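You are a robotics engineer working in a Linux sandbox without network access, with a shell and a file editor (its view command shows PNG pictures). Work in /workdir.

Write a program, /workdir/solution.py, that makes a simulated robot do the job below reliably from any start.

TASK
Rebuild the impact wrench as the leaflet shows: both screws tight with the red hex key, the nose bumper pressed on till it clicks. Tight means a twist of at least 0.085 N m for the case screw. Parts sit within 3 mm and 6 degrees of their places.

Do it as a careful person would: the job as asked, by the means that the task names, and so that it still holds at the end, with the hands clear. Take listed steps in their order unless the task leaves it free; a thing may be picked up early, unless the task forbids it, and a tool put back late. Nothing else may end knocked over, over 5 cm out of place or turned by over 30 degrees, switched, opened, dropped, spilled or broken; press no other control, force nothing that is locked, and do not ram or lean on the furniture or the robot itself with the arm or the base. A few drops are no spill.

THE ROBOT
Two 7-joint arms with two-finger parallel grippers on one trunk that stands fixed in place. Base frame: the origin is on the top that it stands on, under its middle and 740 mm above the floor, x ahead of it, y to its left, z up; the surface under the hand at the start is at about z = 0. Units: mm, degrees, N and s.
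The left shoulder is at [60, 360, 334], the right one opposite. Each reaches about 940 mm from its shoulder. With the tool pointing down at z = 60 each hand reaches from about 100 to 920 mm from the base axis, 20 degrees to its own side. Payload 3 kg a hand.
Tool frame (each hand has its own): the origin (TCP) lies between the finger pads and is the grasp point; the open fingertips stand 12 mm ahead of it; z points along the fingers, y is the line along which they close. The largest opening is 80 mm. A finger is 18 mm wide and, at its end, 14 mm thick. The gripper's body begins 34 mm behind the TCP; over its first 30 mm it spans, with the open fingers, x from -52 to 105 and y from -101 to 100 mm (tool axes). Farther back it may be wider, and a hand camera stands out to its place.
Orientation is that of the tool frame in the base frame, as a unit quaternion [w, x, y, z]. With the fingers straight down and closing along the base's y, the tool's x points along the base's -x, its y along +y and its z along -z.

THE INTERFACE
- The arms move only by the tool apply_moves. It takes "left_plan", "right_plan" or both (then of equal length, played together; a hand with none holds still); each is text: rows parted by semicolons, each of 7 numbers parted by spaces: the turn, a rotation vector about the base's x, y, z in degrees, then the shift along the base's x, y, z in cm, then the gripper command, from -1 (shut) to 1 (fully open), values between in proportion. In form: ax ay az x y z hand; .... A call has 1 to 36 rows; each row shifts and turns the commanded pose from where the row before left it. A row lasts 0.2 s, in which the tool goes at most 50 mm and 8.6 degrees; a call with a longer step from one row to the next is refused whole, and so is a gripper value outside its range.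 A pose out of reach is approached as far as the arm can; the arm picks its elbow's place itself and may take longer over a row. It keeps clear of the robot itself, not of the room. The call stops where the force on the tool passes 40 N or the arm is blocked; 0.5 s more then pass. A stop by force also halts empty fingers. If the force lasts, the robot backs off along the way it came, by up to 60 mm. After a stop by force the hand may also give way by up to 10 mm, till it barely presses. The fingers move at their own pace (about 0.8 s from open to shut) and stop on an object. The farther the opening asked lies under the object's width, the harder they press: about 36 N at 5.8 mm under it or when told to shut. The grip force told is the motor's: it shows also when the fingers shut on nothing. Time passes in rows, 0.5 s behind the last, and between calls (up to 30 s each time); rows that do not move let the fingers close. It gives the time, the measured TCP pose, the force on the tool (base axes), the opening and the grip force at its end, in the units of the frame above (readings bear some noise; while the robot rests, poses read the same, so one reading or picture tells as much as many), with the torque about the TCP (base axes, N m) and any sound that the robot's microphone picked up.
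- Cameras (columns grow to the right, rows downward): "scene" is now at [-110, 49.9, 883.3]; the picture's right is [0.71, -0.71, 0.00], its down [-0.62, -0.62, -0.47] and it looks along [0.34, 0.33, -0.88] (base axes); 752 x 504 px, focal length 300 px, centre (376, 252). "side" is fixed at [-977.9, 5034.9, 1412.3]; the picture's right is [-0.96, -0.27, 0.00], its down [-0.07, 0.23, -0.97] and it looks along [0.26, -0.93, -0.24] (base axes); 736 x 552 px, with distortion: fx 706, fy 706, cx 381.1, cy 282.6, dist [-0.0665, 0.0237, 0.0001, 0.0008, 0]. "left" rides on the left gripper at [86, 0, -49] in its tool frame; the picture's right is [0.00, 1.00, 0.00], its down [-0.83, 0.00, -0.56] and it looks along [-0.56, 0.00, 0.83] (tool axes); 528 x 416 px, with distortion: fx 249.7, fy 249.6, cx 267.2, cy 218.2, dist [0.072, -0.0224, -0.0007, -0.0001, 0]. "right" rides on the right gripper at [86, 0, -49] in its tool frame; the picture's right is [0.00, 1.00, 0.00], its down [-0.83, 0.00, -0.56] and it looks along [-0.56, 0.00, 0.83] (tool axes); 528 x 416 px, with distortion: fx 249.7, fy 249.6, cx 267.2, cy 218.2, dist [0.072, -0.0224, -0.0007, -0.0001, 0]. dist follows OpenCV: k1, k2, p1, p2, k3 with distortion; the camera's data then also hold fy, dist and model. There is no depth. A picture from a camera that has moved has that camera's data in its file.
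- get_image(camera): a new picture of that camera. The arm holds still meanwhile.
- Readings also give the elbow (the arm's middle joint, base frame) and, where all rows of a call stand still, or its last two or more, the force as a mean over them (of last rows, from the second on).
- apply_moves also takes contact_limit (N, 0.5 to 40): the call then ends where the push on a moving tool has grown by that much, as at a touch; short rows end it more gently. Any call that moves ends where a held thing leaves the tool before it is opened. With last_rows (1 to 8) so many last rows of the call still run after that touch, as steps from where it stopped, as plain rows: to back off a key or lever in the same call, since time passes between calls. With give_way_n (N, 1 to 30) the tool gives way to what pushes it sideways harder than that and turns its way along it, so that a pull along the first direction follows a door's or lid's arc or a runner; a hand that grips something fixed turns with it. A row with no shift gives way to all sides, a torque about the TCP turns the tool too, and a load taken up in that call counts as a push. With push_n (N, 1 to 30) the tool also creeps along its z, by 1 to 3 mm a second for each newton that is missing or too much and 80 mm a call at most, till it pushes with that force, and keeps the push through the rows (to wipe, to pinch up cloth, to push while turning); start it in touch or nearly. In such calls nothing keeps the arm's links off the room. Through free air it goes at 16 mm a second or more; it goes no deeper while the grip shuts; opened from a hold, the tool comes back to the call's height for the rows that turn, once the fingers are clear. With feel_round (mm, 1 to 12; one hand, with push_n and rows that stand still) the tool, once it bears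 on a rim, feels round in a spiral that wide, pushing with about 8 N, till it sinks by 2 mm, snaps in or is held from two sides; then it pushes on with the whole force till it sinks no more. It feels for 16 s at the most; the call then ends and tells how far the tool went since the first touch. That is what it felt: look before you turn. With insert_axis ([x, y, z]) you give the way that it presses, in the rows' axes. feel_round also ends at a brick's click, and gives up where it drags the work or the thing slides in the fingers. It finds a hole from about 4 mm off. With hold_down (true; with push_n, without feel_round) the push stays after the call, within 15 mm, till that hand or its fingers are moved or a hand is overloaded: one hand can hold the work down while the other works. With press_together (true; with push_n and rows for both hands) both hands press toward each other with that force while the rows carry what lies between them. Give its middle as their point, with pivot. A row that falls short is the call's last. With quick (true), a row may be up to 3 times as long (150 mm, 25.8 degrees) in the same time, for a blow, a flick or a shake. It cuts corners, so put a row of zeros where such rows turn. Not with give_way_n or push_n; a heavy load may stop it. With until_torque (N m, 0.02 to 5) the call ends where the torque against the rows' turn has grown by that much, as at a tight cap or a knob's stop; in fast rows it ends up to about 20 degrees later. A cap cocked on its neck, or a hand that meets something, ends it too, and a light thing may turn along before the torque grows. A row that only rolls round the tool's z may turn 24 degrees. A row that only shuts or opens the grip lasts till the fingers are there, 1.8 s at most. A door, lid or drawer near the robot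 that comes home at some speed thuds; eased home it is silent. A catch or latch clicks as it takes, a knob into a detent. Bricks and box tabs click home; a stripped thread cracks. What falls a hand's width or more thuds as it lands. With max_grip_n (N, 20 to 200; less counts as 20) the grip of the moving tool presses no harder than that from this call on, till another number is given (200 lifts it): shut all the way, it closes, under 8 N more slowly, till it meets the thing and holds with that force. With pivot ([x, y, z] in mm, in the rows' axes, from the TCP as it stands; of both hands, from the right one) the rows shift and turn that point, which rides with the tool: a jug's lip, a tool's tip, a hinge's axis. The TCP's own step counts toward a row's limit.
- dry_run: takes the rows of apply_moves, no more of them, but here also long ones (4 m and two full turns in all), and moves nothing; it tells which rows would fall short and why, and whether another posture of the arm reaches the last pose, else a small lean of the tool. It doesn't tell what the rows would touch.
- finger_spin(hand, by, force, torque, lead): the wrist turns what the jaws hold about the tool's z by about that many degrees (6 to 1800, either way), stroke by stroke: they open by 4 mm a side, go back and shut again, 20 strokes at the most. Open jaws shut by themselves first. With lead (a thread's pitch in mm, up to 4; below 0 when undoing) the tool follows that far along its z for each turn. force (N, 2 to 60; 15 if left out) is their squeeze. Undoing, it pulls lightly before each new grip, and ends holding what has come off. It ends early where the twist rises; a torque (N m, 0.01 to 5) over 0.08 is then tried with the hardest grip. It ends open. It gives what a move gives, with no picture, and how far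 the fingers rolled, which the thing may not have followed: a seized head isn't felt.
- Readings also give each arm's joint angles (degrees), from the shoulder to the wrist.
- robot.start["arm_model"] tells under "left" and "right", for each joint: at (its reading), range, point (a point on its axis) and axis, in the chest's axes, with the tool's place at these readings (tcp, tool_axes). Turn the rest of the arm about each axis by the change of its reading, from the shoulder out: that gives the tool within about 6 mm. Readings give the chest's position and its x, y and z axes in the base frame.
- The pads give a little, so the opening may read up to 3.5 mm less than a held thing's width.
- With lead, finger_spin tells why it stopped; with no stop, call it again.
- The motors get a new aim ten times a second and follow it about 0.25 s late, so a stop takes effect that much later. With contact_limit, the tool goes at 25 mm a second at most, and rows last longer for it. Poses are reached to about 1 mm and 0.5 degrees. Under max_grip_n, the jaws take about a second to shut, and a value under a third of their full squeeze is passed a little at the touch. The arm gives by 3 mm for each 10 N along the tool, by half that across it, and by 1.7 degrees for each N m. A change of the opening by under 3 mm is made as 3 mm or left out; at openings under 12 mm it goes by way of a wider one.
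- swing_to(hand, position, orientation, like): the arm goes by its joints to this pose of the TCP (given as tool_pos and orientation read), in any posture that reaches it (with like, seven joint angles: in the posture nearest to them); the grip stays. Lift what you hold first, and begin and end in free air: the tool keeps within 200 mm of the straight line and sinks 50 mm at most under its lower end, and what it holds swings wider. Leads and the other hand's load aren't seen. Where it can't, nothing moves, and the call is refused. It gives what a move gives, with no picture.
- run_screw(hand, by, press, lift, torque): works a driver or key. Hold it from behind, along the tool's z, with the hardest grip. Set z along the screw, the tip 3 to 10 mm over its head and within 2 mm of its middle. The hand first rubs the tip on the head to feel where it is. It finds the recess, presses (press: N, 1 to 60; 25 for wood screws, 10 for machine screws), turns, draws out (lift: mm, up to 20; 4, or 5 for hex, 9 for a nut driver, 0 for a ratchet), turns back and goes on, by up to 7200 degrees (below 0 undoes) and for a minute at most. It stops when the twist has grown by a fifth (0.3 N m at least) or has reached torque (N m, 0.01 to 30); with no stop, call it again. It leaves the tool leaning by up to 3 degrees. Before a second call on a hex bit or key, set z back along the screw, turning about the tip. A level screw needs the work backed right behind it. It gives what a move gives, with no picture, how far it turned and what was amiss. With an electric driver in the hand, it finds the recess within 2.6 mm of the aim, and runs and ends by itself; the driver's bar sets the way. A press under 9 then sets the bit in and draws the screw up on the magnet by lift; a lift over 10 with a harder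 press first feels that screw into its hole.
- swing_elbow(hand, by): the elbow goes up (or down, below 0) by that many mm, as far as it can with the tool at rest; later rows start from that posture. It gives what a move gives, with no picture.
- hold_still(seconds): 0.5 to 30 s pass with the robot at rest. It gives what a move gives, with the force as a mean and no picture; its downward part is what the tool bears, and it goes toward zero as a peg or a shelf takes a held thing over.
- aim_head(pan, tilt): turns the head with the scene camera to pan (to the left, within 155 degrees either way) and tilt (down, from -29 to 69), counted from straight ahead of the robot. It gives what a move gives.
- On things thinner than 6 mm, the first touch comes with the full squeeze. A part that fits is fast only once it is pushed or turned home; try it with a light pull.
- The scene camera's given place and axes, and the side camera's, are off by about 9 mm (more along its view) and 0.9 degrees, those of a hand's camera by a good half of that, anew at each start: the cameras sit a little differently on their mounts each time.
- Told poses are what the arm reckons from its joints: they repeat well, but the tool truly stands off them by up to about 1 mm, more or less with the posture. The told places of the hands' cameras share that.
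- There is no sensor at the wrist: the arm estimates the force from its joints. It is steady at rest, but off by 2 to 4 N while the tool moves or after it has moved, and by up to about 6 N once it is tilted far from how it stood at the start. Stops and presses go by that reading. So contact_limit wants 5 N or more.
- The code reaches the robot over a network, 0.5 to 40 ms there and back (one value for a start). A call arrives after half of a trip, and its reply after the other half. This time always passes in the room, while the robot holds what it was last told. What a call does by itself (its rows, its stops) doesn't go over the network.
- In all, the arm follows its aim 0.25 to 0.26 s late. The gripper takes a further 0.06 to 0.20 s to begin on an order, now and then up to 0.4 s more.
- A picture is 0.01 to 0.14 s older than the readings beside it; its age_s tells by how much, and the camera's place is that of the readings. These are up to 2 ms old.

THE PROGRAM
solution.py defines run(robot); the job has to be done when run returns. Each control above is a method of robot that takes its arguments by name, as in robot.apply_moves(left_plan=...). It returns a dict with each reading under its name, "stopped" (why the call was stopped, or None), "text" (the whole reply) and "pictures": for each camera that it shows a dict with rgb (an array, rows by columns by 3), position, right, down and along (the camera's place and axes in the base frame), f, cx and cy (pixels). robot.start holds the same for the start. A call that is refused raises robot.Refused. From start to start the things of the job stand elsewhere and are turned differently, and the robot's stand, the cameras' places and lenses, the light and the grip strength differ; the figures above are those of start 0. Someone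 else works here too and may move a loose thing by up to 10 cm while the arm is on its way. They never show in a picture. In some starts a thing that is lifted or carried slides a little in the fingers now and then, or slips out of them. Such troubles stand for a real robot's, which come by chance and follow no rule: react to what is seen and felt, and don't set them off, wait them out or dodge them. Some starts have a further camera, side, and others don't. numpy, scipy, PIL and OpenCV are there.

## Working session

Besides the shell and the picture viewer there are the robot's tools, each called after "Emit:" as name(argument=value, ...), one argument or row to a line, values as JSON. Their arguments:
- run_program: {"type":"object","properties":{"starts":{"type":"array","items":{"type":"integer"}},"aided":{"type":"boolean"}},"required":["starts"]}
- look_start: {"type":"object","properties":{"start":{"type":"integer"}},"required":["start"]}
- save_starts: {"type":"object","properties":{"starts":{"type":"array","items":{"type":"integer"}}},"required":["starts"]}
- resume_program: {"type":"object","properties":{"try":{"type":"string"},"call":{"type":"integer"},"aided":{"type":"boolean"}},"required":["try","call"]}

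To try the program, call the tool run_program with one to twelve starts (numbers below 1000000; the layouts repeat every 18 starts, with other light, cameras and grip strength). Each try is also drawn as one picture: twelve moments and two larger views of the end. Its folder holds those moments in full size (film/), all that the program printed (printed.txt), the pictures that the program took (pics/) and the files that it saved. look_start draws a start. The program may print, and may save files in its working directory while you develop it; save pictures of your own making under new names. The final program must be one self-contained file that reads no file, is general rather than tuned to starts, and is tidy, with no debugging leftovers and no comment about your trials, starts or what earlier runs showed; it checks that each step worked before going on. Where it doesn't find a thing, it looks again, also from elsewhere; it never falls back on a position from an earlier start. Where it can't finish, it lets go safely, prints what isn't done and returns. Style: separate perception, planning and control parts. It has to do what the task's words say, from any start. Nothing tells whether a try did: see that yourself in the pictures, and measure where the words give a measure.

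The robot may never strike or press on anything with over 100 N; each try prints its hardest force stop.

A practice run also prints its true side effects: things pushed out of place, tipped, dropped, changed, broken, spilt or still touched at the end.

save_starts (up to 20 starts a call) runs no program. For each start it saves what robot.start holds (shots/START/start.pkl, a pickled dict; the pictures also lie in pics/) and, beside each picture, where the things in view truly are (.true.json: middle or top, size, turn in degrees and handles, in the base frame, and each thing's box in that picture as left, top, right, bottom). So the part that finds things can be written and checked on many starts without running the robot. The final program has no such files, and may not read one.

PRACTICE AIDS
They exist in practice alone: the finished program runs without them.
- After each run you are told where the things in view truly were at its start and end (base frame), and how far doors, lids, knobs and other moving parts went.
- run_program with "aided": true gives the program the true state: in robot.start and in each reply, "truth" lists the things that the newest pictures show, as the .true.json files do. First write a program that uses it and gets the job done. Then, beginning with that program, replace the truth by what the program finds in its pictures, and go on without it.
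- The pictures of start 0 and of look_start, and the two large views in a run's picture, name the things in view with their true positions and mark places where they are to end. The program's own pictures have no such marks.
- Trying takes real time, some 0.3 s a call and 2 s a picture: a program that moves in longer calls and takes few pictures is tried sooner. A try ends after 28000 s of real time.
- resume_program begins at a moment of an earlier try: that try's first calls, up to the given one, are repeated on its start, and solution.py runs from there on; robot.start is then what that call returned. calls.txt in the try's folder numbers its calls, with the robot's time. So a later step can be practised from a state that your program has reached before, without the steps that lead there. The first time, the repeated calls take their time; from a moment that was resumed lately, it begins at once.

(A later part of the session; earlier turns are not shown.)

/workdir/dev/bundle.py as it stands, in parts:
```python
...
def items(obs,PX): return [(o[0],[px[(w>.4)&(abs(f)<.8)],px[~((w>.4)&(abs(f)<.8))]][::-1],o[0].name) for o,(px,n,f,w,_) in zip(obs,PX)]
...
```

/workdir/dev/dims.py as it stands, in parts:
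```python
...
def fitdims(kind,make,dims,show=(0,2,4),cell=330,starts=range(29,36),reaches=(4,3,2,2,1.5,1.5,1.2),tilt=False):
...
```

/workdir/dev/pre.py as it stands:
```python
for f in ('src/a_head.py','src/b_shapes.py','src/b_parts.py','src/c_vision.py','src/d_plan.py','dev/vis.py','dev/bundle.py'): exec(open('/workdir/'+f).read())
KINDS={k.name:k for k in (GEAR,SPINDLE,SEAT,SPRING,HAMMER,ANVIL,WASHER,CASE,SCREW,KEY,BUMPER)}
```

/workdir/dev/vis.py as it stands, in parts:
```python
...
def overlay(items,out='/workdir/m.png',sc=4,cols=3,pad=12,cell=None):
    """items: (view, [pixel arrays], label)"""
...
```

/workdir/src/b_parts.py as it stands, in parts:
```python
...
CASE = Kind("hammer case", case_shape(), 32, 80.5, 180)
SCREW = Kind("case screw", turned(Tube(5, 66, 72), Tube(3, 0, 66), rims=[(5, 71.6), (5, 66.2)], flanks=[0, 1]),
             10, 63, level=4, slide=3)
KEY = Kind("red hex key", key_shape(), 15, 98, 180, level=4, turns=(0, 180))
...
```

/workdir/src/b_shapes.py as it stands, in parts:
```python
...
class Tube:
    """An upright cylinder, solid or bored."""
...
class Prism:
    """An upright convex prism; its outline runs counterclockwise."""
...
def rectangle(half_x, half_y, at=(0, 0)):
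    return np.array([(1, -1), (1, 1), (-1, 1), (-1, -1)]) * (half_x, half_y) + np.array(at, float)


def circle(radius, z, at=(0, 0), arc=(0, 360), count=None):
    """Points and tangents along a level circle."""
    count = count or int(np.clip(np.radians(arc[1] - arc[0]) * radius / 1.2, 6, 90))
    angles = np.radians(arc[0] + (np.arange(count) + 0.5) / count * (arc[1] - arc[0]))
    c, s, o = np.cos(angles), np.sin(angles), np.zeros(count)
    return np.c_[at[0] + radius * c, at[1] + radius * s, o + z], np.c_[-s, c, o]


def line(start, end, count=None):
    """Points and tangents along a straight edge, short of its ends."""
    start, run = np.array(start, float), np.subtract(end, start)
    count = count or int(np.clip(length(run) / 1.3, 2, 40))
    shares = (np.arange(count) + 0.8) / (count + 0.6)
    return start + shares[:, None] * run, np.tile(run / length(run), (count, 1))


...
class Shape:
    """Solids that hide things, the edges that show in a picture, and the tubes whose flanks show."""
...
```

```bash
cd /workdir; cat dev/stub.py dev/trace.py dev/vis.py dev/bundle.py dev/t21.py dev/lg.sh dev/mont.py dev/crop.py
```

```text
KINDS={k.name:k for k in (GEAR,SPINDLE,SEAT,SPRING,HAMMER,ANVIL,WASHER,CASE,SCREW,KEY,BUMPER)}
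class Eyes:
    def __init__(s,link,bench): s.link,s.bench=link,bench
    def pose_of(s,t): return standing((*t['centre'][:2],t['foot_top_z'][0]),t['yaw'] if KINDS[t['name']].period else 0)
    def absorb(s,T,skip=None):
        b=s.bench
        for t in T:
            if t['name']=='leaflet': b.leaflet=standing((*t['centre'][:2],0),t['yaw']+90)@pose((-96.5,0,0))
        for name,k in KINDS.items():
            new=[t for t in T if t['name']==name]; old=[t for t in b.things if t.kind is k]
            while new:
                if old:
                    t,o=min(((t,o) for t in new for o in old),key=lambda a:length(s.pose_of(a[0])[:3,3]-a[1].pose[:3,3])); old.remove(o)
                    if o is not skip and not o.fitted:
                        if apart(o.pose,s.pose_of(t))>3: log('MOVED',brief(o),t)
                        o.pose=s.pose_of(t)
                else: t=new[0]; b.things.append(Thing(k,s.pose_of(t)))
                new.remove(t)
        f=[t.pose[1,3]+{WASHER:125,KEY:310}[t.kind] for t in b.things if t.kind in (WASHER,KEY) and abs(t.pose[2,3]-t.kind.level)<1]
        if b.plate is None and f: b.plate=pose((285,f[0],70)); b.rack=pose((225,f[0]-310,0))
    def shot(s,cam,skip=None):
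        T=s.link.call('get_image',camera=cam)['truth']; s.absorb(T,skip); return T
    def near(s,T,k,p): return min([t for t in T if t['name']==k.name],key=lambda t:length(np.array(t['centre'])-p),default=None)
    def find(s,hand,thing): log('truth',s.near(s.shot(hand.side),thing.kind,thing.pose[:3,3]))
    def in_hand(s,hand): log('truth',s.near(s.shot(hand.side,hand.held),hand.held.kind,hand.pose[:3,3]))
    def aim(s,hand,goal):
        k=hand.held.kind; t=s.near(s.shot(hand.side,hand.held),k,hand.pose[:3,3]); guess=hand.pose@inverse(hand.grip)
        if t:
            off=np.r_[t['centre'][:2],t['foot_top_z'][0]]-guess[:3,3]; log('truth',t,'off',off)
            turn=wrapped(t['yaw']-yaw_of(guess),180) if k.period else 0
            hand.grip=inverse(shifted(guess,off*(np.abs(off)>.6)*.8)@standing((0,0,0),turn*(abs(turn)>.7)))@hand.pose
        return goal@hand.grip
def seats_of(C):
    return [(GEAR,Seat(C@standing(13.5*heading(a),a),12,12)) for a in (0,120,240)]+[(SPINDLE,Seat(C,12,12)),(SEAT,Seat(raised(C,16.7),51,51)),(SPRING,Seat(raised(C,20),48,48)),(HAMMER,Seat(C@standing((0,0,41),90),27,27,180)),(ANVIL,Seat(C@standing((0,0,61),90),8,8,180)),(WASHER,Seat(raised(C,72),39,39)),(CASE,Seat(C@standing((0,0,0),90),110,110,180)),(SCREW,Seat(C@pose((0,41,-1)),58,111)),(SCREW,Seat(C@pose((0,-41,-1)),58,111)),(BUMPER,Seat(raised(C,78),13,32))]
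def begin(robot):
    w=Worker(robot); w.eyes.absorb(robot.start['truth'])
    for h in w.hands.values(): w.park(h)
    w.link.call('aim_head',pan=0,tilt=69); w.eyes.shot('scene'); log([brief(t) for t in w.bench.things]); return w

def resumed(robot,start,done):
    d=pickle.load(open('/workdir/shots/%d/start.pkl'%start,'rb')); robot.start.setdefault('arm_model',d['arm_model'])
    w=Worker(robot); T=[t for f in sorted(glob.glob('/workdir/shots/%d/pics/*.true.json'%start)) for t in [json.load(open(f))['things']]]
    for t in T: w.eyes.absorb(t)
    for k,seat in seats_of(w.bench.plate)[:done]:
        t=w.bench.loose(k)[0]; t.pose=seat.pose; t.fitted=True
    return w
import glob,json

# ---- development only: logging
import pickle,time,functools
np.set_printoptions(precision=1,suppress=True,linewidth=170)
LOG=open('log.txt','w'); STATE=dict(n=0,tag='',depth=0,t=0)
def log(*a): print('%6.1f'%STATE['t'],'  '*STATE['depth'],*a,file=LOG,flush=True)
def brief(x):
    if isinstance(x,np.ndarray) and x.shape==(4,4): return '<%.1f %.1f %.1f y%.1f t%.1f>'%(*x[:3,3],yaw_of(x),min(tilt_of(x),180-tilt_of(x)))
    if isinstance(x,Thing): return x.kind.name.split()[-1]+brief(x.pose)
    if isinstance(x,Kind): return x.name
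    if isinstance(x,Hand): return x.side
    if isinstance(x,Reach): return 'Reach(%s %s hover%.0f c%.0f q%s)'%(x.side,brief(x.tool),length(x.hover[:3,3]-x.tool[:3,3]),x.cost,x.joints.round())
    if isinstance(x,Seat): return 'seat'+brief(x.pose)
    if isinstance(x,dict): return 'reply'
    if isinstance(x,(list,tuple)): return '['+' '.join(map(brief,x))+']'
    if isinstance(x,float): return '%.2f'%x
    return str(x)[:90]
def traced(cls,*names):
    for name in names:
        def wrap(f,name=name):
            def g(self,*a,**k):
                log('>',name,*map(brief,a)); STATE['depth']+=1; old=STATE['tag']; STATE['tag']=name+''.join('_'+x.kind.name.split()[-1] for x in [y.held if isinstance(y,Hand) else y for y in a] if isinstance(x,Thing))[:12]
                try: r=f(self,*a,**k)
                except Exception as e: log('!!',name,repr(e)); raise
                finally: STATE['depth']-=1; STATE['tag']=old
                if r is not None: log('<',name,brief(r))
                return r
            return g
        if hasattr(cls,name): setattr(cls,name,wrap(getattr(cls,name)))
_call=Link.call
def call(self,name,**k):
    STATE['n']+=1
    try: r=_call(self,name,**k)
    except Exception as e: log('#%d'%STATE['n'],name,'REFUSED',str(e)[:300]); raise
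    R=self.readings; STATE['t']=R['time']
    side=k.get('hand') or ('left' if 'left_plan' in k else 'right' if 'right_plan' in k else None)
    if name=='get_image':
        d={a:b for a,b in R.items() if a not in('pictures',)}; d['pic']=r['pictures'][k['camera']]; d['cam']=k['camera']; d.update(STATE.get('extra',lambda:{})())
        pickle.dump(d,open('%04d_%s.pkl'%(STATE['n'],STATE['tag']),'wb'))
    elif name=='dry_run':
        if 'short' in r['text']: log('#%d dry'%STATE['n'],r['text'][:260].replace('\n',' | '))
    elif side:
        rest=[l for l in r['text'].split('\n') if not l.startswith(('chest','head','left_','right_','time','left m','right m','left j','right j'))]
        w,x,y,z=R[side+'_orientation']; T=pose(R[side+'_tool_pos'],Rotation.from_quat([x,y,z,w]).as_rotvec(degrees=True))
        log('#%d'%STATE['n'],name[:5],side[0],brief(T),'F',np.array(R[side+'_contact_force']),'gap',R[side+'_finger_gap'],{a:b for a,b in k.items() if a not in('hand','left_plan','right_plan','position','orientation','like','insert_axis')} or '',
            'dq%.0f'%np.abs(np.array(k['like'])-R[side+'_joint angles']).max() if 'like' in k else '',' | '.join(rest).replace('the force on the tool changed by as much as was asked','TOUCH').split('; the commanded pose')[0][:500])
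    return r
Link.call=call
traced(Worker,'fit','take','grasp','make_room','set_down','bring','insert','let_go','tighten','park')
traced(Eyes,'find','aim','in_hand','survey')
NOMINAL=np.array([[0,-.8268,-.5625,86],[1,0,0,0],[0,-.5625,.8268,-49.5],[0,0,0,1.]])
import pickle,glob,json,time,os,sys
def load(f):
    f=sorted(glob.glob(f))[0]; d=pickle.load(open(f,'rb')); h=d['cam']
    if h+'_orientation' in d:
        w,x,y,z=d[h+'_orientation']; T=pose(d[h+'_tool_pos'],Rotation.from_quat([x,y,z,w]).as_rotvec(degrees=True)); g=d[h+'_finger_gap']
    else: T=None; g=79.9
    v=View(d['pic'],T,g)
    if T is None and h in('left','right'): v.tool=v.told@inverse(NOMINAL)
    pass; v.name=os.path.basename(f); v.d=d; return v
def overlay(items,out='/workdir/m.png',sc=4,cols=3,pad=12,cell=None):
    """items: (view, [pixel arrays], label)"""
    ims=[]
    for v,pxs,label in items:
        P=np.concatenate(pxs) if len(pxs) and sum(map(len,pxs)) else np.array([[0,0],v.size-1.])
        lo=np.maximum(P.min(0)-pad,0).astype(int); hi=np.minimum(P.max(0)+pad,v.size).astype(int)
        k=sc if cell is None else cell/max(hi-lo)
        im=v.rgb[lo[1]:hi[1],lo[0]:hi[0],::-1]; im=(255*(im/255)**0.75).astype(np.uint8)
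        im=cv2.resize(im,None,fx=k,fy=k,interpolation=cv2.INTER_CUBIC)
        for j,px in enumerate(pxs):
            for p in (px-lo+0.5)*k-0.5: cv2.circle(im,tuple(int(c) for c in np.round(p*8)),8,[(0,0,255),(0,255,0),(255,255,0),(255,0,255)][j%4],-1,cv2.LINE_AA,3)
        if v.size[0]==528: im=np.ascontiguousarray(im[::-1,::-1])
        cv2.putText(im,label,(3,14),0,.45,(0,255,255)); ims.append(im)
    H=max(i.shape[0] for i in ims);W=max(i.shape[1] for i in ims); cols=min(cols,len(ims))
    M=np.zeros((H*((len(ims)+cols-1)//cols),W*cols,3),np.uint8)
    for k,i in enumerate(ims): M[(k//cols)*H:(k//cols)*H+i.shape[0],(k%cols)*W:(k%cols)*W+i.shape[1]]=i
    cv2.imwrite(out,M)
np.set_printoptions(precision=2,suppress=True,linewidth=170)
# general fit: named parameters, parametric shapes
class P(dict):
    __getattr__=dict.__getitem__
def all_edges(shape,eye):
    curves=list(shape.curves)
    for tube in shape.flanks:
        toward=eye[:2]-tube.at
        spread=np.degrees(np.arccos(min(1.0,tube.radius/max(length(toward),1e-6))))
        for side in (spread,-spread):
            foot=tube.at+tube.radius*heading(np.degrees(np.arctan2(toward[1],toward[0]))+side)[:2]
            curves.append(line((*foot,tube.low),(*foot,tube.high)))
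    return [np.concatenate(c) for c in zip(*curves)]+[np.repeat(np.arange(len(curves)),[len(c[0]) for c in curves])]
def bundle(obs,par,reaches=(4,3,2,2,1.5,1.5,1.2),show=True,prior=None):
    """obs: (view, fn(p)->(shape, pose in camera), screens fn(p)->[(shape,pose in camera)]); par: name->(value,sigma)"""
    names=list(par); x=np.array([par[n][0] for n in names],float)+1e-4*np.arange(len(names))/len(names); x0=x.copy() if prior is None else np.array([prior.get(n,par[n][0]) for n in names]); K=np.diag([1/par[n][1]**2 for n in names])
    class Spy(dict):
        def __getitem__(s,k): s.used.add(k); return dict.__getitem__(s,k)
        def __getattr__(s,k):
            if k=='used': raise AttributeError
            return s[k]
    for reach in reaches:
        J=[];O=[];W=[];PX=[]
        for v,fn,scr in obs:
            p=Spy(zip(names,x)); p.used=set(); S,T=fn(p); used=set(p.used); eye=inverse(T)[:3,3]
            pts,tan,own=all_edges(S,eye); ahead=moved(T,pts); px=v.pixels(ahead); run=v.pixels(moved(T,pts+.1*tan))-px
            keep=v.inside(px)&~S.hides(pts,eye)&(ahead[:,2]>20)&(length(run)>0.03*v.focal[0]/np.maximum(ahead[:,2],20))
            for S2,T2 in (scr(p) if scr else []):
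                I=inverse(T2); keep&=~S2.hides(moved(I,ahead),I[:3,3])
            n=run[keep,::-1]*(1,-1)/length(run[keep])[:,None]; px=px[keep]; j=np.zeros((len(px),len(x)))
            for i,nm in enumerate(names):
                if nm not in used: continue
                for e in (0.01,-0.01):
                    q=P(zip(names,x)); q[nm]+=e; S1,T1=fn(q); p1=all_edges(S1,inverse(T1)[:3,3])[0]
                    if len(p1)==len(pts): j[:,i]=((v.pixels(moved(T1,p1[keep]))-px)*n).sum(1)/e; break
            o,w=nearest_edges(v,px,n,reach); J.append(j);O.append(o);W.append(w);PX.append((px,n,o,w,own[keep]))
        J,O,W=map(np.concatenate,(J,O,W)); step=np.zeros(len(x))
        for _ in range(4):
            t=W/(1+((O-J@step)/(0.35*reach))**2)/2; N=J.T@(J*t[:,None])+K; step=np.linalg.solve(N,J.T@(t*O)+K@(x0-x))
        x=x+step
    sd=np.sqrt(np.diag(np.linalg.inv(N)))
    if show:
        print('  '.join('%s=%.2f(%.2f)'%(n,a,b) for n,a,b in zip(names,x,sd)))
        print('match',[round(float((w*np.exp(-o**2)).mean()),2) for _,_,o,w,_ in PX],'rms',np.sqrt((t*(O-J@step)**2).sum()/t.sum()).round(2))
    return P(zip(names,x)),PX
def mountpar(k='c',s=(3,.6)): return {k+a:(0,s[i//3]) for i,a in enumerate(('x','y','z','a','b','c'))}
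def cam(v,p,k='c'): return v.told@pose([p[k+a] for a in 'xyz'],[p[k+a] for a in 'abc'])
def items(obs,PX): return [(o[0],[px[(w>.4)&(abs(f)<.8)],px[~((w>.4)&(abs(f)<.8))]][::-1],o[0].name) for o,(px,n,f,w,_) in zip(obs,PX)]
def fingers_shape(gap,grow=1.5):
    h=gap/2; S=[]
    for s in (1,-1):
        S+=[Prism(rectangle(9+grow,8+grow,(0,s*(h+7))),-12,12+grow),Prism(rectangle(11+grow,14+grow,(0,s*(h+14))),-40,-5)]
    return Shape(S,[])
exec(open('/workdir/dev/pre.py').read())
def pads(gap):
    E=[]
    for s in (1,-1):
        P=lambda x,y,z:(x,s*(gap/2+y),z)
        E+=[line(P(8.15,2.5,9.9),P(8.15,9,9.9),9),line(P(8.15,9.7,9),P(8.15,9.7,-5),12),line(P(6,8.1,-6),P(-7,8.1,-6),12),line(P(-8.15,1.5,-6),P(-8.15,7.5,-6),8)]
    return Shape([Tube(.1,-100,-99)],E)
def padcal(S):
    best=None
    for roll in (-1,0,1):
        T=pose(turn=(0,0,roll))@inverse(MOUNT); pts,px,n,own=Sighting(S[0],pads(S[0].gap),lambda x:T).edges([]); g=np.arange(-12,12.1,.8); sh=np.stack(np.meshgrid(g,g,np.arange(-20,20,1.)),-1).reshape(-1,3)
        sc=np.minimum(S[0].contrast(S[0].pixels(moved(T,pts)+sh[:,None]),n),15).mean(1)
        if best is None or sc.max()>best[0]: best=(sc.max(),inverse(pose(sh[sc.argmax()],(0,0,roll))))
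    M=best[1]; x=np.r_[M[:3,3],turn_between(np.eye(4),M)]
    return fit_edges([Sighting(v,pads(v.gap),lambda x:inverse(MOUNT@pose(x[:3],x[3:]))) for v in S],x,[5,5,8,.3,.3,.5],prior=np.zeros(6))
RUNS=sorted(glob.glob('/workdir/runs/021_*'))+['/workdir/runs/022_start28']+sorted(glob.glob('/workdir/runs/024_*'))
if __name__=='__main__':
  tops={GEAR:(5.3,10),SPINDLE:(19,16.3),SEAT:(14.5,3),SPRING:(14.5,19),HAMMER:(12,20),ANVIL:(3,30),WASHER:(14,3),CASE:(24,79),BUMPER:(19,12),KEY:(3,112)}
  data={}; cal={}
  for r in RUNS:
    V=[load(f) for f in sorted(glob.glob(r+'/*survey.pkl'))[:8]]
    for side in OTHER:
        S=[v for v in V if v.d['cam']==side]; f=padcal(S); cal[r[-2:]+side[0]]=f.values
        g=np.stack(np.meshgrid(np.arange(150,500,10.),np.arange(-400,500,10.),[0.]),-1).reshape(-1,3); W=[]
        for v in S:
            v.camera=v.told@pose(f.values[:3],f.values[3:]); px=v.project(g); px=px[v.inside(px)]; L=np.log(sample(v.rgb,px)+4); v.wood=np.median(np.c_[L[:,0]-L[:,1],L[:,1]-L[:,2],L[:,1]],0); W.append(v.wood)
        print(r[-2:],side[0],round(f.match,2),f.values,np.array(W).T.ravel())
        for v in S:
            def add(n,pts):
                pts=pts[~fingers_shape(80,4).hides(moved(inverse(v.tool),pts),MOUNT[:3,3])]; px=v.project(pts); px=px[v.inside(px)&(px[:,1]<290)]
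                L=np.log(sample(v.rgb,px)+4); data.setdefault(n,[]).append(np.c_[L[:,0]-L[:,1],L[:,1]-L[:,2],L[:,1]]-v.wood)
            add('wood',g[::9])
            for t in v.d['truth']:
                k=KINDS.get(t['name'])
                if k in tops: add(k.name,circle(tops[k][0],t['foot_top_z'][0]+tops[k][1],t['centre'][:2],count=12)[0])
                if k is WASHER:
                    y0=t['centre'][1]+125; add('plate',circle(24,70,(285,y0),count=12)[0]); add('battery',circle(7,62,(430,y0),count=12)[0]); add('rack',circle(10,46,(225,y0-270),count=12)[0]); add('board',circle(8,12,(420,y0+48),count=12)[0])
                if t['name']=='leaflet': add('leaflet',moved(standing((*t['centre'][:2],0),t['yaw']+90),[(-96.5+6,y,20) for y in range(-190,191,30)]))
  pickle.dump(cal,open('/workdir/dev/padcal.pkl','wb'))
  im=np.full((900,1800,3),255,np.uint8); cols=[(0,160,200),(60,60,60),(200,120,120),(255,0,0),(0,180,0),(0,0,0),(0,100,255),(150,150,0),(128,0,64),(0,0,255),(255,200,0),(255,0,255),(100,90,0),(0,60,120),(120,120,255),(170,220,170)]
  order=['wood']+[n for n in data if n!='wood']
  for i,n in enumerate(order):
    D=np.concatenate(data[n]); print(n,len(D),np.percentile(D,[5,50,95],axis=0).T.ravel()); c=cols[i-1]
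    for d in D[::max(1,len(D)//(3000 if i==0 else 400))]:
        cv2.circle(im,(int(450+400*d[0]),int(450-400*d[1])),2,c,-1); cv2.circle(im,(int(1450+200*d[2]),int(450-400*d[1])),2,c,-1)
    cv2.putText(im,n,(10,20+18*i),0,.55,c,2)
  cv2.imwrite('/workdir/m.png',im)
#!/bin/bash
grep -v -e '> park' -e swing /workdir/runs/$1*/log.txt | sed -e "s/'name': //; s/'size': \[[^]]*\], //; s/'centre': //; s/'contact_limit'/cl/; s/'foot_top_z'//; s/   */  /g" | cut -c1-${2:-190}
import sys,pickle,numpy as np,cv2
# mont.py out scale cols files...
out,sc,cols=sys.argv[1],float(sys.argv[2]),int(sys.argv[3])
ims=[]
for f in sys.argv[4:]:
    if f.endswith('pkl'): im=pickle.load(open(f,'rb'))['pic']['rgb'][...,::-1]
    else: im=cv2.imread(f)
    if im.shape[1]==528: im=im[::-1,::-1]
    im=cv2.resize(np.ascontiguousarray(im),None,fx=sc,fy=sc,interpolation=cv2.INTER_CUBIC)
    cv2.putText(im,f.split('/')[-1],(4,16),0,0.5,(0,255,255),1)
    ims.append(im)
H=max(i.shape[0] for i in ims);W=max(i.shape[1] for i in ims)
M=np.zeros((H*((len(ims)+cols-1)//cols),W*cols,3),np.uint8)
for k,i in enumerate(ims): M[(k//cols)*H:(k//cols)*H+i.shape[0],(k%cols)*W:(k%cols)*W+i.shape[1]]=i
cv2.imwrite(out,M)
import sys,pickle,numpy as np,cv2
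# crop.py out scale cols file:x0,y0,x1,y1 ...   (raw picture coordinates, with ticks)
out,sc,cols=sys.argv[1],int(sys.argv[2]),int(sys.argv[3])
ims=[]
for a in sys.argv[4:]:
    f,b=a.split(':'); import glob; f=glob.glob(f)[0]; x0,y0,x1,y1=map(int,b.split(','))
    im=pickle.load(open(f,'rb'))['pic']['rgb'][...,::-1] if f.endswith('pkl') else cv2.imread(f)
    im=im[y0:y1,x0:x1].astype(np.float32); im=(255*(im/255)**0.75).astype(np.uint8)
    im=cv2.resize(im,None,fx=sc,fy=sc,interpolation=cv2.INTER_CUBIC)
    for x in range((x0+19)//20*20,x1,20): X=int((x-x0+.5)*sc); cv2.line(im,(X,0),(X,8),(0,255,255)); cv2.putText(im,str(x),(X-12,20),0,.4,(0,255,255))
    for y in range((y0+19)//20*20,y1,20): Y=int((y-y0+.5)*sc); cv2.line(im,(0,Y),(8,Y),(0,255,255)); cv2.putText(im,str(y),(10,Y+4),0,.4,(0,255,255))
    ims.append(im)
H=max(i.shape[0] for i in ims);W=max(i.shape[1] for i in ims)
M=np.zeros((H*((len(ims)+cols-1)//cols),W*cols,3),np.uint8)
for k,i in enumerate(ims): M[(k//cols)*H:(k//cols)*H+i.shape[0],(k%cols)*W:(k%cols)*W+i.shape[1]]=i
cv2.imwrite(out,M)
```

```bash
cd /workdir; ls runs/024_start29 | tr '\n' ' ' | cut -c1-3500; echo; cat dev/t19.py dev/t22.py
```

```text
0004_survey.pkl 0006_survey.pkl 0008_survey.pkl 0012_survey.pkl 0019_survey.pkl 0021_survey.pkl 0023_survey.pkl 0025_survey.pkl 0028_find_gear.pkl 0030_find_gear.pkl 0034_in_hand_gear.pkl 0040_aim_gear.pkl 0042_aim_gear.pkl 0049_find_gear.pkl 0057_find_gear.pkl 0059_find_gear.pkl 0065_in_hand_gear.pkl 0075_aim_gear.pkl 0077_aim_gear.pkl 0084_find_gear.pkl 0089_find_gear.pkl 0091_find_gear.pkl 0097_in_hand_gear.pkl 0110_aim_gear.pkl 0112_aim_gear.pkl 0119_find_gear.pkl 0122_find_spindle.pkl 0124_find_spindle.pkl 0128_in_hand_spindle.pkl 0135_aim_spindle.pkl 0137_aim_spindle.pkl 0144_find_spindle.pkl 0149_find_seat.pkl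 0151_find_seat.pkl 0157_in_hand_seat.pkl 0165_aim_seat.pkl 0167_aim_seat.pkl 0175_find_seat.pkl 0178_find_spring.pkl 0180_find_spring.pkl 0185_in_hand_spring.pkl 0191_aim_spring.pkl 0193_aim_spring.pkl 0200_find_spring.pkl 0210_find_hammer.pkl 0212_find_hammer.pkl 0218_in_hand_hammer.pkl 0225_aim_hammer.pkl 0227_aim_hammer.pkl 0234_find_hammer.pkl 0238_find_anvil.pkl 0240_find_anvil.pkl 0244_in_hand_anvil.pkl 0251_aim_anvil.pkl 0253_aim_anvil.pkl 0260_find_anvil.pkl 0264_find_washer.pkl 0266_find_washer.pkl 0270_in_hand_washer.pkl 0278_aim_washer.pkl 0280_aim_washer.pkl 0287_find_washer.pkl 0291_find_case.pkl 0293_find_case.pkl 0299_in_hand_case.pkl 0306_aim_case.pkl 0308_aim_case.pkl 0317_find_case.pkl 0321_find_screw.pkl 0323_find_screw.pkl 0327_in_hand_screw.pkl 0334_aim_screw.pkl 0336_aim_screw.pkl 0345_find_screw.pkl 0349_find_screw.pkl 0351_find_screw.pkl 0355_in_hand_screw.pkl 0361_aim_screw.pkl 0363_aim_screw.pkl 0372_find_screw.pkl 0378_find_key.pkl 0380_find_key.pkl 0384_in_hand_key.pkl 0390_aim_key.pkl 0392_aim_key.pkl 0396_survey.pkl 0403_aim_key.pkl 0405_aim_key.pkl 0409_survey.pkl 0411_aim_key.pkl 0413_aim_key.pkl 0417_survey.pkl 0423_aim_key.pkl 0425_aim_key.pkl 0432_find_key.pkl 0441_find_bumper.pkl 0443_find_bumper.pkl 0447_in_hand_bumper.pkl 0454_aim_bumper.pkl 0456_aim_bumper.pkl 0466_find_bumper.pkl calls.txt film film.png log.txt pics printed.txt solution.py 

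exec(open('/workdir/dev/pre.py').read())
MOUNT=pose((86,0,-49.3),(0,-34.23,0))@pose(turn=(0,0,90))
def pads(gap,p):
    h=gap/2; E=[]
    for s in (1,-1):
        P=lambda x,y,z:(x,s*(h+y),z)
        E+=[line(P(p.px,2.5,p.zt),P(p.px,9,p.zt),9),line(P(p.px,p.t,p.zt-1),P(p.px,p.t,p.zb+1),12),line(P(p.px-2,p.t2,p.zb),P(-p.px+1,p.t2,p.zb),12),line(P(-p.px,1.5,p.zb),P(-p.px,p.t2-.5,p.zb),8)]
    return Shape([Tube(.1,-100,-99)],E)
p0=P(px=8.15,zt=9.9,zb=-6,t=9.7,t2=8.1)
par={k:(v,1) for k,v in p0.items()}; obs=[]; groups={}
for s in range(29,36):
    V=[load(f) for f in sorted(glob.glob('/workdir/runs/024_start%d/*.pkl'%s))[:24]]
    for side in OTHER:
        S=[v for v in V if v.d['cam']==side and 'survey' in v.name]; A=[v for v in V if v.d['cam']==side and ('aim_gear' in v.name)]
        k='%d%s'%(s,side[0]); T=inverse(MOUNT); sh0=pads(S[0].gap,p0); best=None
        for roll in (-1,0,1):
            T=pose(turn=(0,0,roll))@inverse(MOUNT); pts,px,n,own=Sighting(S[0],sh0,lambda x:T).edges([]); g=np.arange(-10,10.1,.7); sh=np.stack(np.meshgrid(g,g,np.arange(-20,20,1.)),-1).reshape(-1,3)
            sc=np.minimum(S[0].contrast(S[0].pixels(moved(T,pts)+sh[:,None]),n),15).mean(1)
            if best is None or sc.max()>best[0]: best=(sc.max(),inverse(pose(sh[sc.argmax()],(0,0,roll))))
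        M=best[1]; x=np.r_[M[:3,3],turn_between(np.eye(4),M)]
        fix=lambda x:pose(x[:3],x[3:6])
        f=fit_edges([Sighting(v,pads(v.gap,p0),lambda x:inverse(MOUNT@fix(x))) for v in S],x,[5,5,5,.5,.5,.5],prior=np.zeros(6)); x=f.values
        C=V[0].d['plate']; seen=[v for v in S if v.inside(v.project(C[None,:3,3]),50).all()]+A
        # rotate about the fingers till the plate fits
        c=inverse(MOUNT)[:3,3]; best=None
        for a in np.arange(-1.5,1.6,.25):
            for b in np.arange(-1.5,1.6,.25):
                M=pose(c)@pose(turn=(a,b,0))@pose(-c)@fix(x); tot=0
                M=fix(x)@pose(moved(inverse(fix(x)),c))@pose(turn=(a,b,0))@pose(-moved(inverse(fix(x)),c))
                for v in seen[:3]:
                    pts,px,n,own=Sighting(v,PLATE,lambda _:inverse(v.told@M)@C).edges([]); tot+=np.minimum(v.contrast(px,n),15).sum()
                if best is None or tot>best[0]: best=(tot,M)
        M=best[1]; x=np.r_[M[:3,3],turn_between(np.eye(4),M)]
        for i,a in enumerate('xyzabc'): par[k+a]=(x[i],(5,.6)[i//3])
        for a in 'XYZ': par[k+a]=(0,.4)
        mount=lambda p,k=k:pose([p[k+a] for a in 'xyz'],[p[k+a] for a in 'abc'])
        for v in S[:2]+A[:1]: obs.append((v,lambda p,v=v,mount=mount:(pads(v.gap,p),inverse(MOUNT@mount(p))),None)) if v.gap>70 else 0
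        for v in seen:
            v.name=k+v.name[:4]; obs.append((v,lambda p,v=v,k=k,mount=mount,C=C:(PLATE,inverse(v.told@mount(p))@shifted(C,[p[k+a] for a in 'XYZ'])),lambda p,v=v,mount=mount:[(fingers_shape(v.gap),inverse(MOUNT@mount(p)))]))
        groups[k]=len(seen)
p,PX=bundle(obs,par,show=False,prior={k:0 for k in par if k[0].isdigit()})
print({k:round(p[k],2) for k in p0})
print(np.mean([[p[k+a] for a in 'xyzabcXYZ'] for k in groups],0))
pickle.dump({k:np.array([p[k+a] for a in 'xyzabc']) for k in groups},open('/workdir/dev/mounts.pkl','wb'))
exec(open('/workdir/dev/dims.py').read())
def rims(tubes,R,flanks=()):
    dims={}
    for i,(r,z) in enumerate(R): dims['r%d'%i]=(r,.7); dims['z%d'%i]=(z,.7)
    return (lambda p:Shape(tubes,[circle(p['r%d'%i],p['z%d'%i],count=int(np.clip(R[i][0]*5,16,80))) for i in range(len(R))],[tubes[i] for i in flanks])),dims
it=[]
fitdims(GEAR,*rims([Tube(7,0,9.6,2.9)],[(2.7,9.4),(7.1,10)]))
fitdims(SPINDLE,*rims([Tube(26.7,0,16),Tube(6.8,16,60),Tube(3.8,61,67.5)],[(26.9,16),(26.9,.2),(2.9,68)],[1]))
fitdims(SEAT,*rims([Tube(17.7,0,2.6),Tube(10.3,3,11.8,7.6)],[(17.9,2.6),(10.3,12.3),(7.35,12),(17.9,.3)]))
it+=fitdims(SPRING,*rims([Tube(16,2,19,13)],[(16,19.5),(12.7,19.5),(16,2)],[0]),show=(3,))
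it+=fitdims(WASHER,*rims([Tube(17.8,0,2.8,10.3)],[(18,2.8),(10,2.8),(18,.2)]),show=(3,))
it+=fitdims(BUMPER,*rims([Tube(21,0,11,16.6)],[(21.3,11.5),(16.3,12),(21.3,.5)],[0]),show=(0,1))
for k in (HAMMER,ANVIL,CASE): it+=fitdims(k,lambda p:k.shape,{},show=(0,3))
overlay(it,cell=330,cols=6)
```

```bash
cd /workdir; python3 dev/mont.py m.png 1.0 4 $(for n in find_case in_hand_case aim_case; do ls runs/024_start29/*$n.pkl; done) $(ls runs/024_start29/*screw.pkl | head -6) $(ls runs/024_start29/*key.pkl | head -5) runs/024_start29/0396_survey.pkl runs/024_start29/*aim_bumper.pkl
```

```text
(no output)
```

View /workdir/m.png

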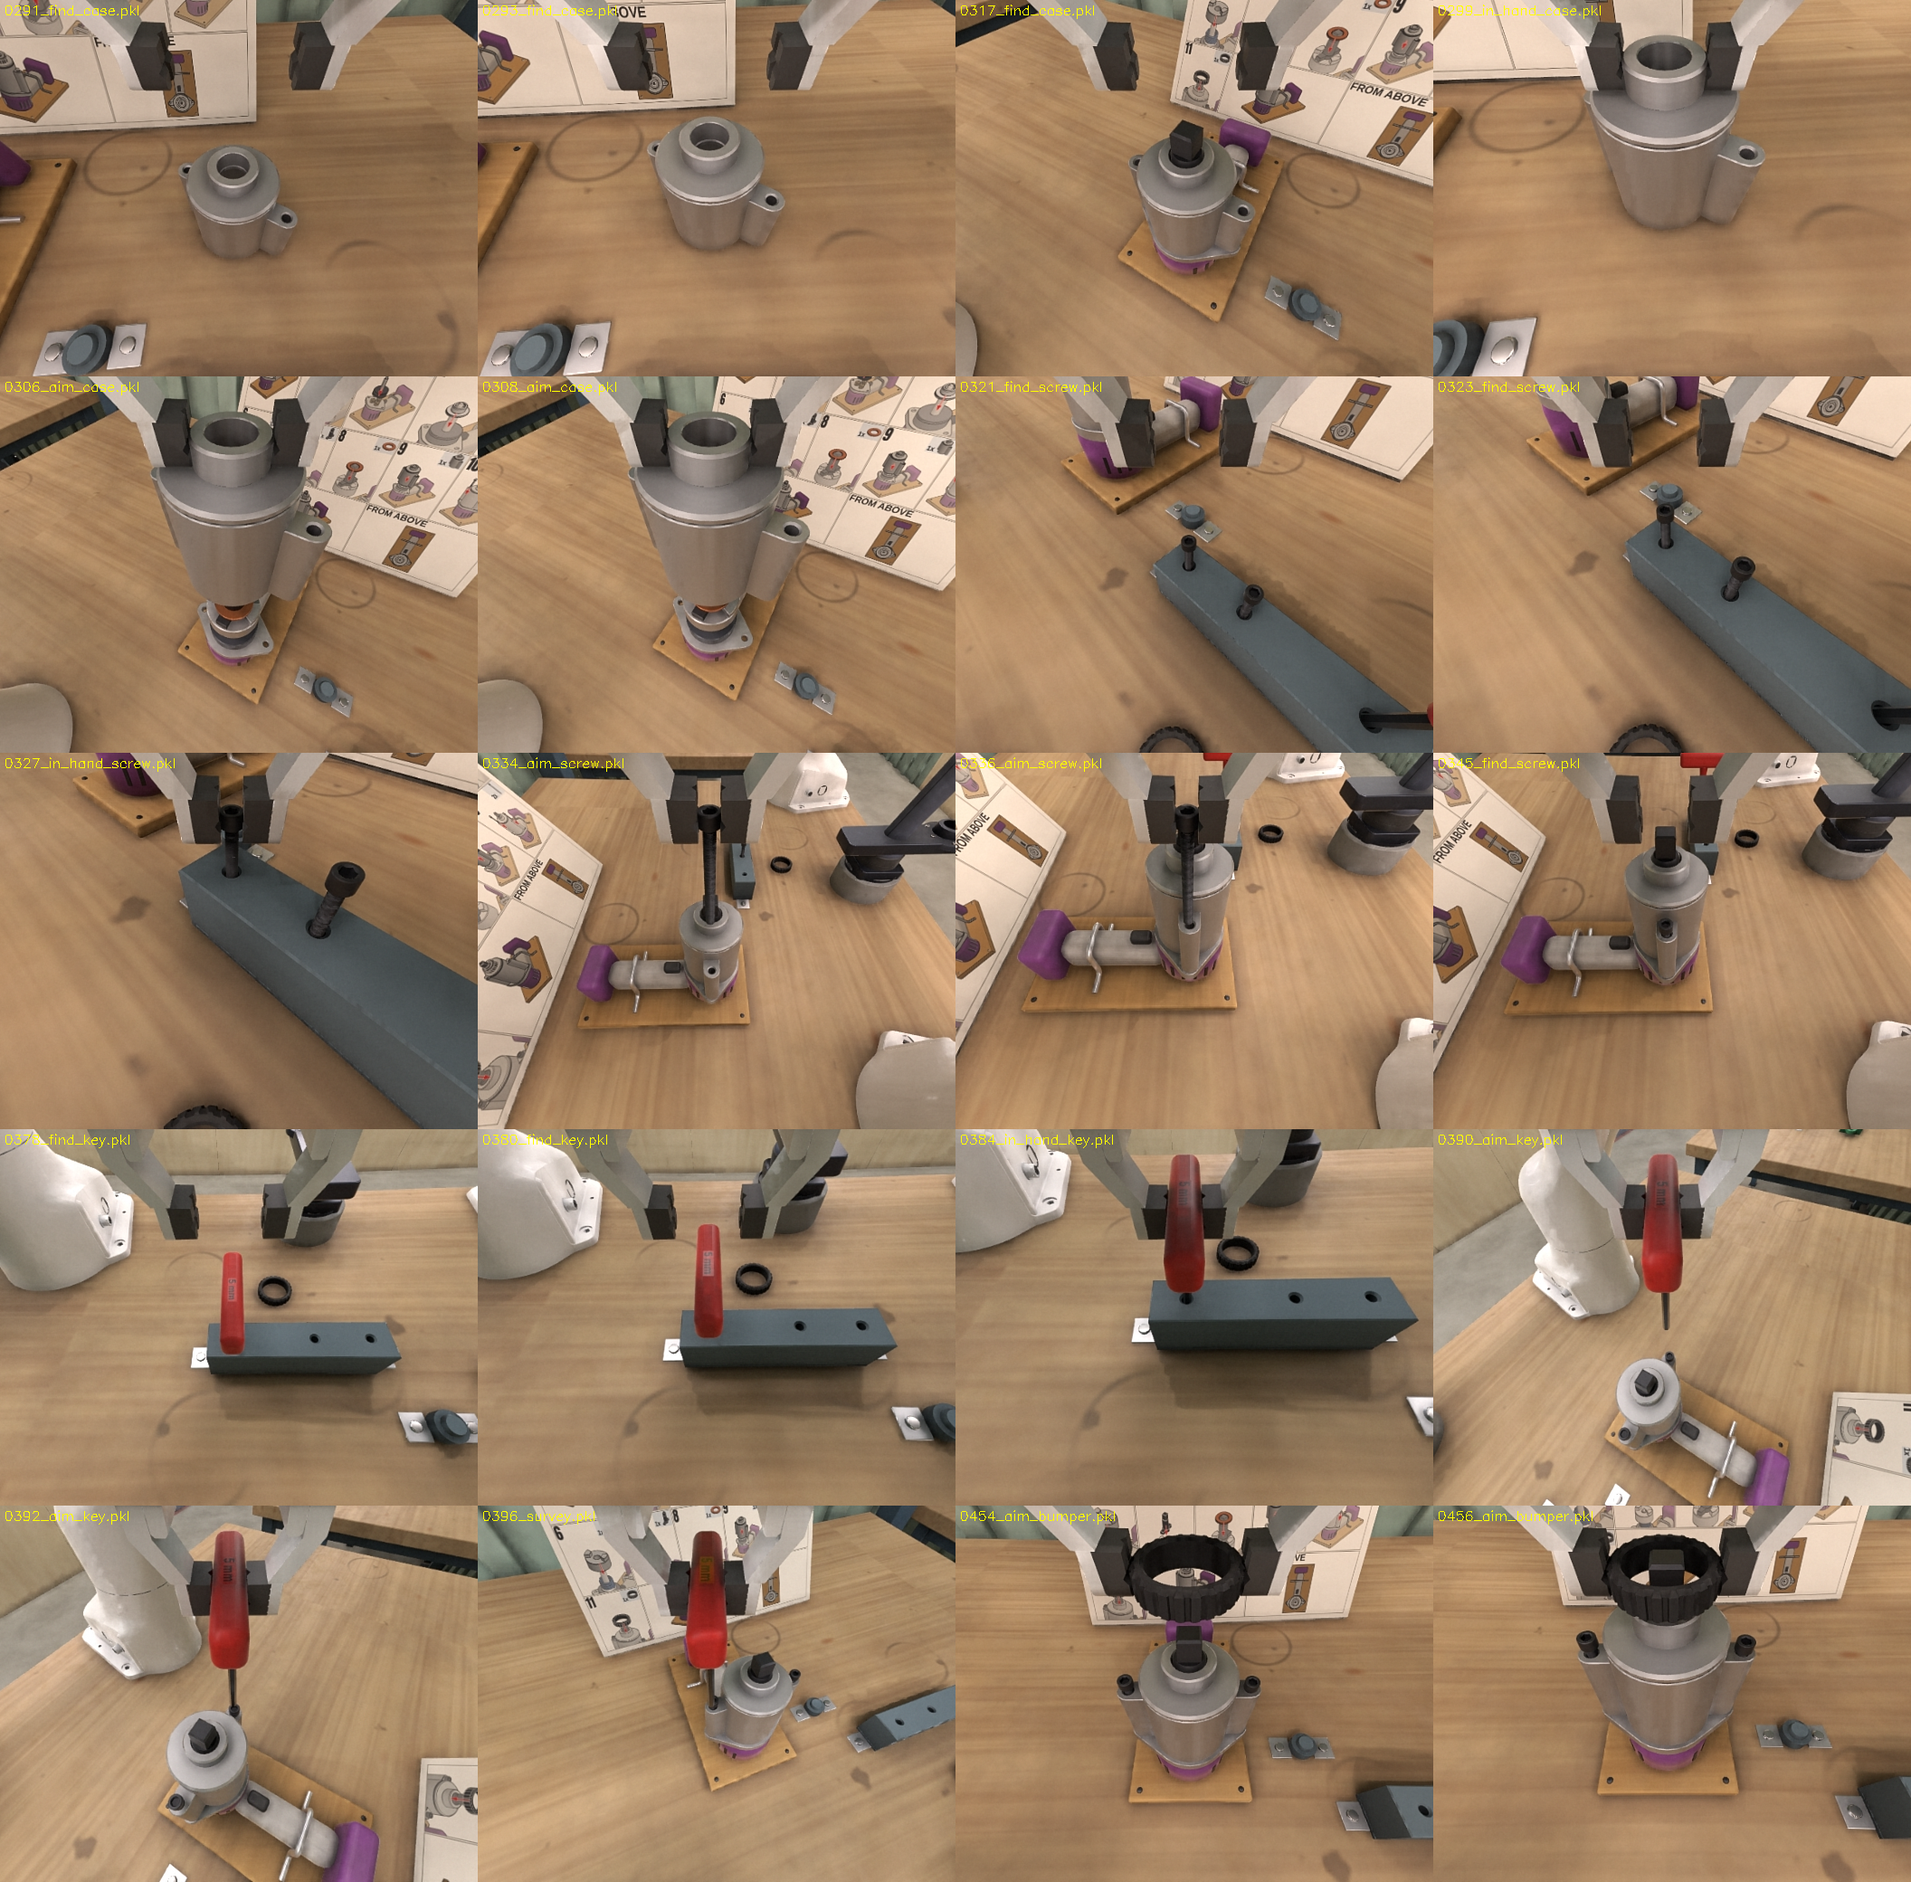

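```bash
cd /workdir; cat > dev/t23.py <<'E'
exec(open('/workdir/dev/dims.py').read())
def case(p):
    body, nose = Tube(30.8, 0, 75), Tube(15.6, 75, 90, 11)
    solids, edges = [body, nose], [circle(p.r0, p.z0,count=90),circle(p.r5,p.z5,count=90), circle(p.r1, p.z1,count=60), circle(p.r2, p.z2,count=50),circle(p.r3,p.z3,count=60),circle(p.r4,p.z4,count=70)]
    for side in (1, -1):
        at = (41 * side, 0)
        solids += [Tube(6.8, 0, 57, at=at), Prism(rectangle(6, 6.8, (35 * side, 0)), 0, 57)]
        edges += [circle(p.re, p.ze, at, (-90 * side, 180 - 90 * side),count=18), circle(p.rh, p.zh, at,count=18)]
        edges += [line((31 * side, y, p.ze), (41 * side, y, p.ze),8) for y in (p.re, -p.re)]
    return Shape(solids, edges, [Tube(p.rb,2,70),Tube(p.re,2,56,at=(41,0)),Tube(p.re,2,56,at=(-41,0))])
D=dict(r0=31,z0=76,r5=31,z5=72,r1=15.8,z1=90.4,r2=10.5,z2=90.4,r3=16,z3=78.5,r4=31,z4=0.5,re=7.5,ze=60,rh=3.7,zh=60,rb=31)
it=fitdims(CASE,case,{k:(v,1) for k,v in D.items()},show=(0,3),reaches=(3,3,2,2,1.5,1.5,1.2))
def screw(p): return Shape([Tube(4.7,66.3,71.3,2.8),Tube(2.7,0,66)],[circle(p.r0,p.z0,count=26),circle(p.r1,p.z1,count=26),circle(p.r2,p.z2,count=14)],[Tube(p.r3,66.5,71.3),Tube(p.r4,1,65)])
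it+=fitdims(SCREW,screw,{k:(v,.6) for k,v in dict(r0=4.9,z0=71.6,r1=4.9,z1=66.3,r2=2.7,z2=71.6,r3=5,r4=3).items()},show=(0,3),tilt=True)
def key(p):
    E=[line((-33,s*p.w,p.z),(33,s*p.w,p.z),30) for s in (1,-1)]+[line((s*p.l,-4,p.zl),(s*p.l,4,p.zl),10) for s in (1,-1)]+[line((s*p.l2,-4,p.zb),(s*p.l2,4,p.zb),10) for s in (1,-1)]
    return Shape([Prism(rectangle(36,6),104,112),Tube(2.4,0,101)],E,[Tube(p.r,1,85)])
it+=fitdims(KEY,key,{k:(v,1) for k,v in dict(w=7.4,z=113.5,l=38,zl=114.5,l2=38,zb=102,r=2.7).items()},show=(0,3),tilt=True)
overlay(it,cell=330,cols=6)
E
python3 dev/t23.py
```

```text
hammer case {'r0': 30.88, 'z0': 76.89, 'r5': 31.07, 'z5': 73.08, 'r1': 16.11, 'z1': 90.6, 'r2': 9.94, 'z2': 91.13, 'r3': 16.0, 'z3': 79.5, 'r4': 30.99, 'z4': 1.25, 're': 7.35, 'ze': 59.9, 'rh': 3.03, 'zh': 59.42, 'rb': 30.98}
 match [0.65 0.68 0.71] xyz mean/sd [0.   0.2  0.09] [0.52 0.24 0.28]
 edges [(0, 1540, 0.69), (1, 987, 0.61), (2, 1142, 0.6), (3, 1050, 0.89), (4, 606, 0.47), (5, 559, 0.58), (6, 356, 0.74), (7, 347, 0.78), (8, 82, 0.69), (9, 149, 0.7), (10, 346, 0.74), (11, 310, 0.79), (12, 113, 0.69), (13, 133, 0.75)]
case screw {'r0': 4.65, 'z0': 71.78, 'r1': 4.7, 'z1': 65.94, 'r2': 2.75, 'z2': 71.94, 'r3': 4.81, 'r4': 2.92}
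 match [0.68 0.7  0.65] xyz mean/sd [ 0.03 -0.07  0.01] [0.1  0.25 0.09]
 edges [(0, 448, 0.67), (1, 260, 0.72), (2, 290, 0.54), (3, 42, 0.92), (4, 42, 0.92), (5, 265, 0.7), (6, 274, 0.71)]
red hex key {'w': 7.06, 'z': 114.23, 'l': 37.47, 'zl': 115.32, 'l2': 37.28, 'zb': 100.21, 'r': 2.85}
 match [0.81 0.8  0.51] xyz mean/sd [ 0.15 -0.03 -0.01] [0.25 0.09 0.32]
 edges [(0, 523, 0.86), (1, 542, 0.85), (2, 210, 0.08), (3, 200, 0.85), (4, 210, 0.81), (6, 72, 0.29), (7, 72, 0.23)]
```

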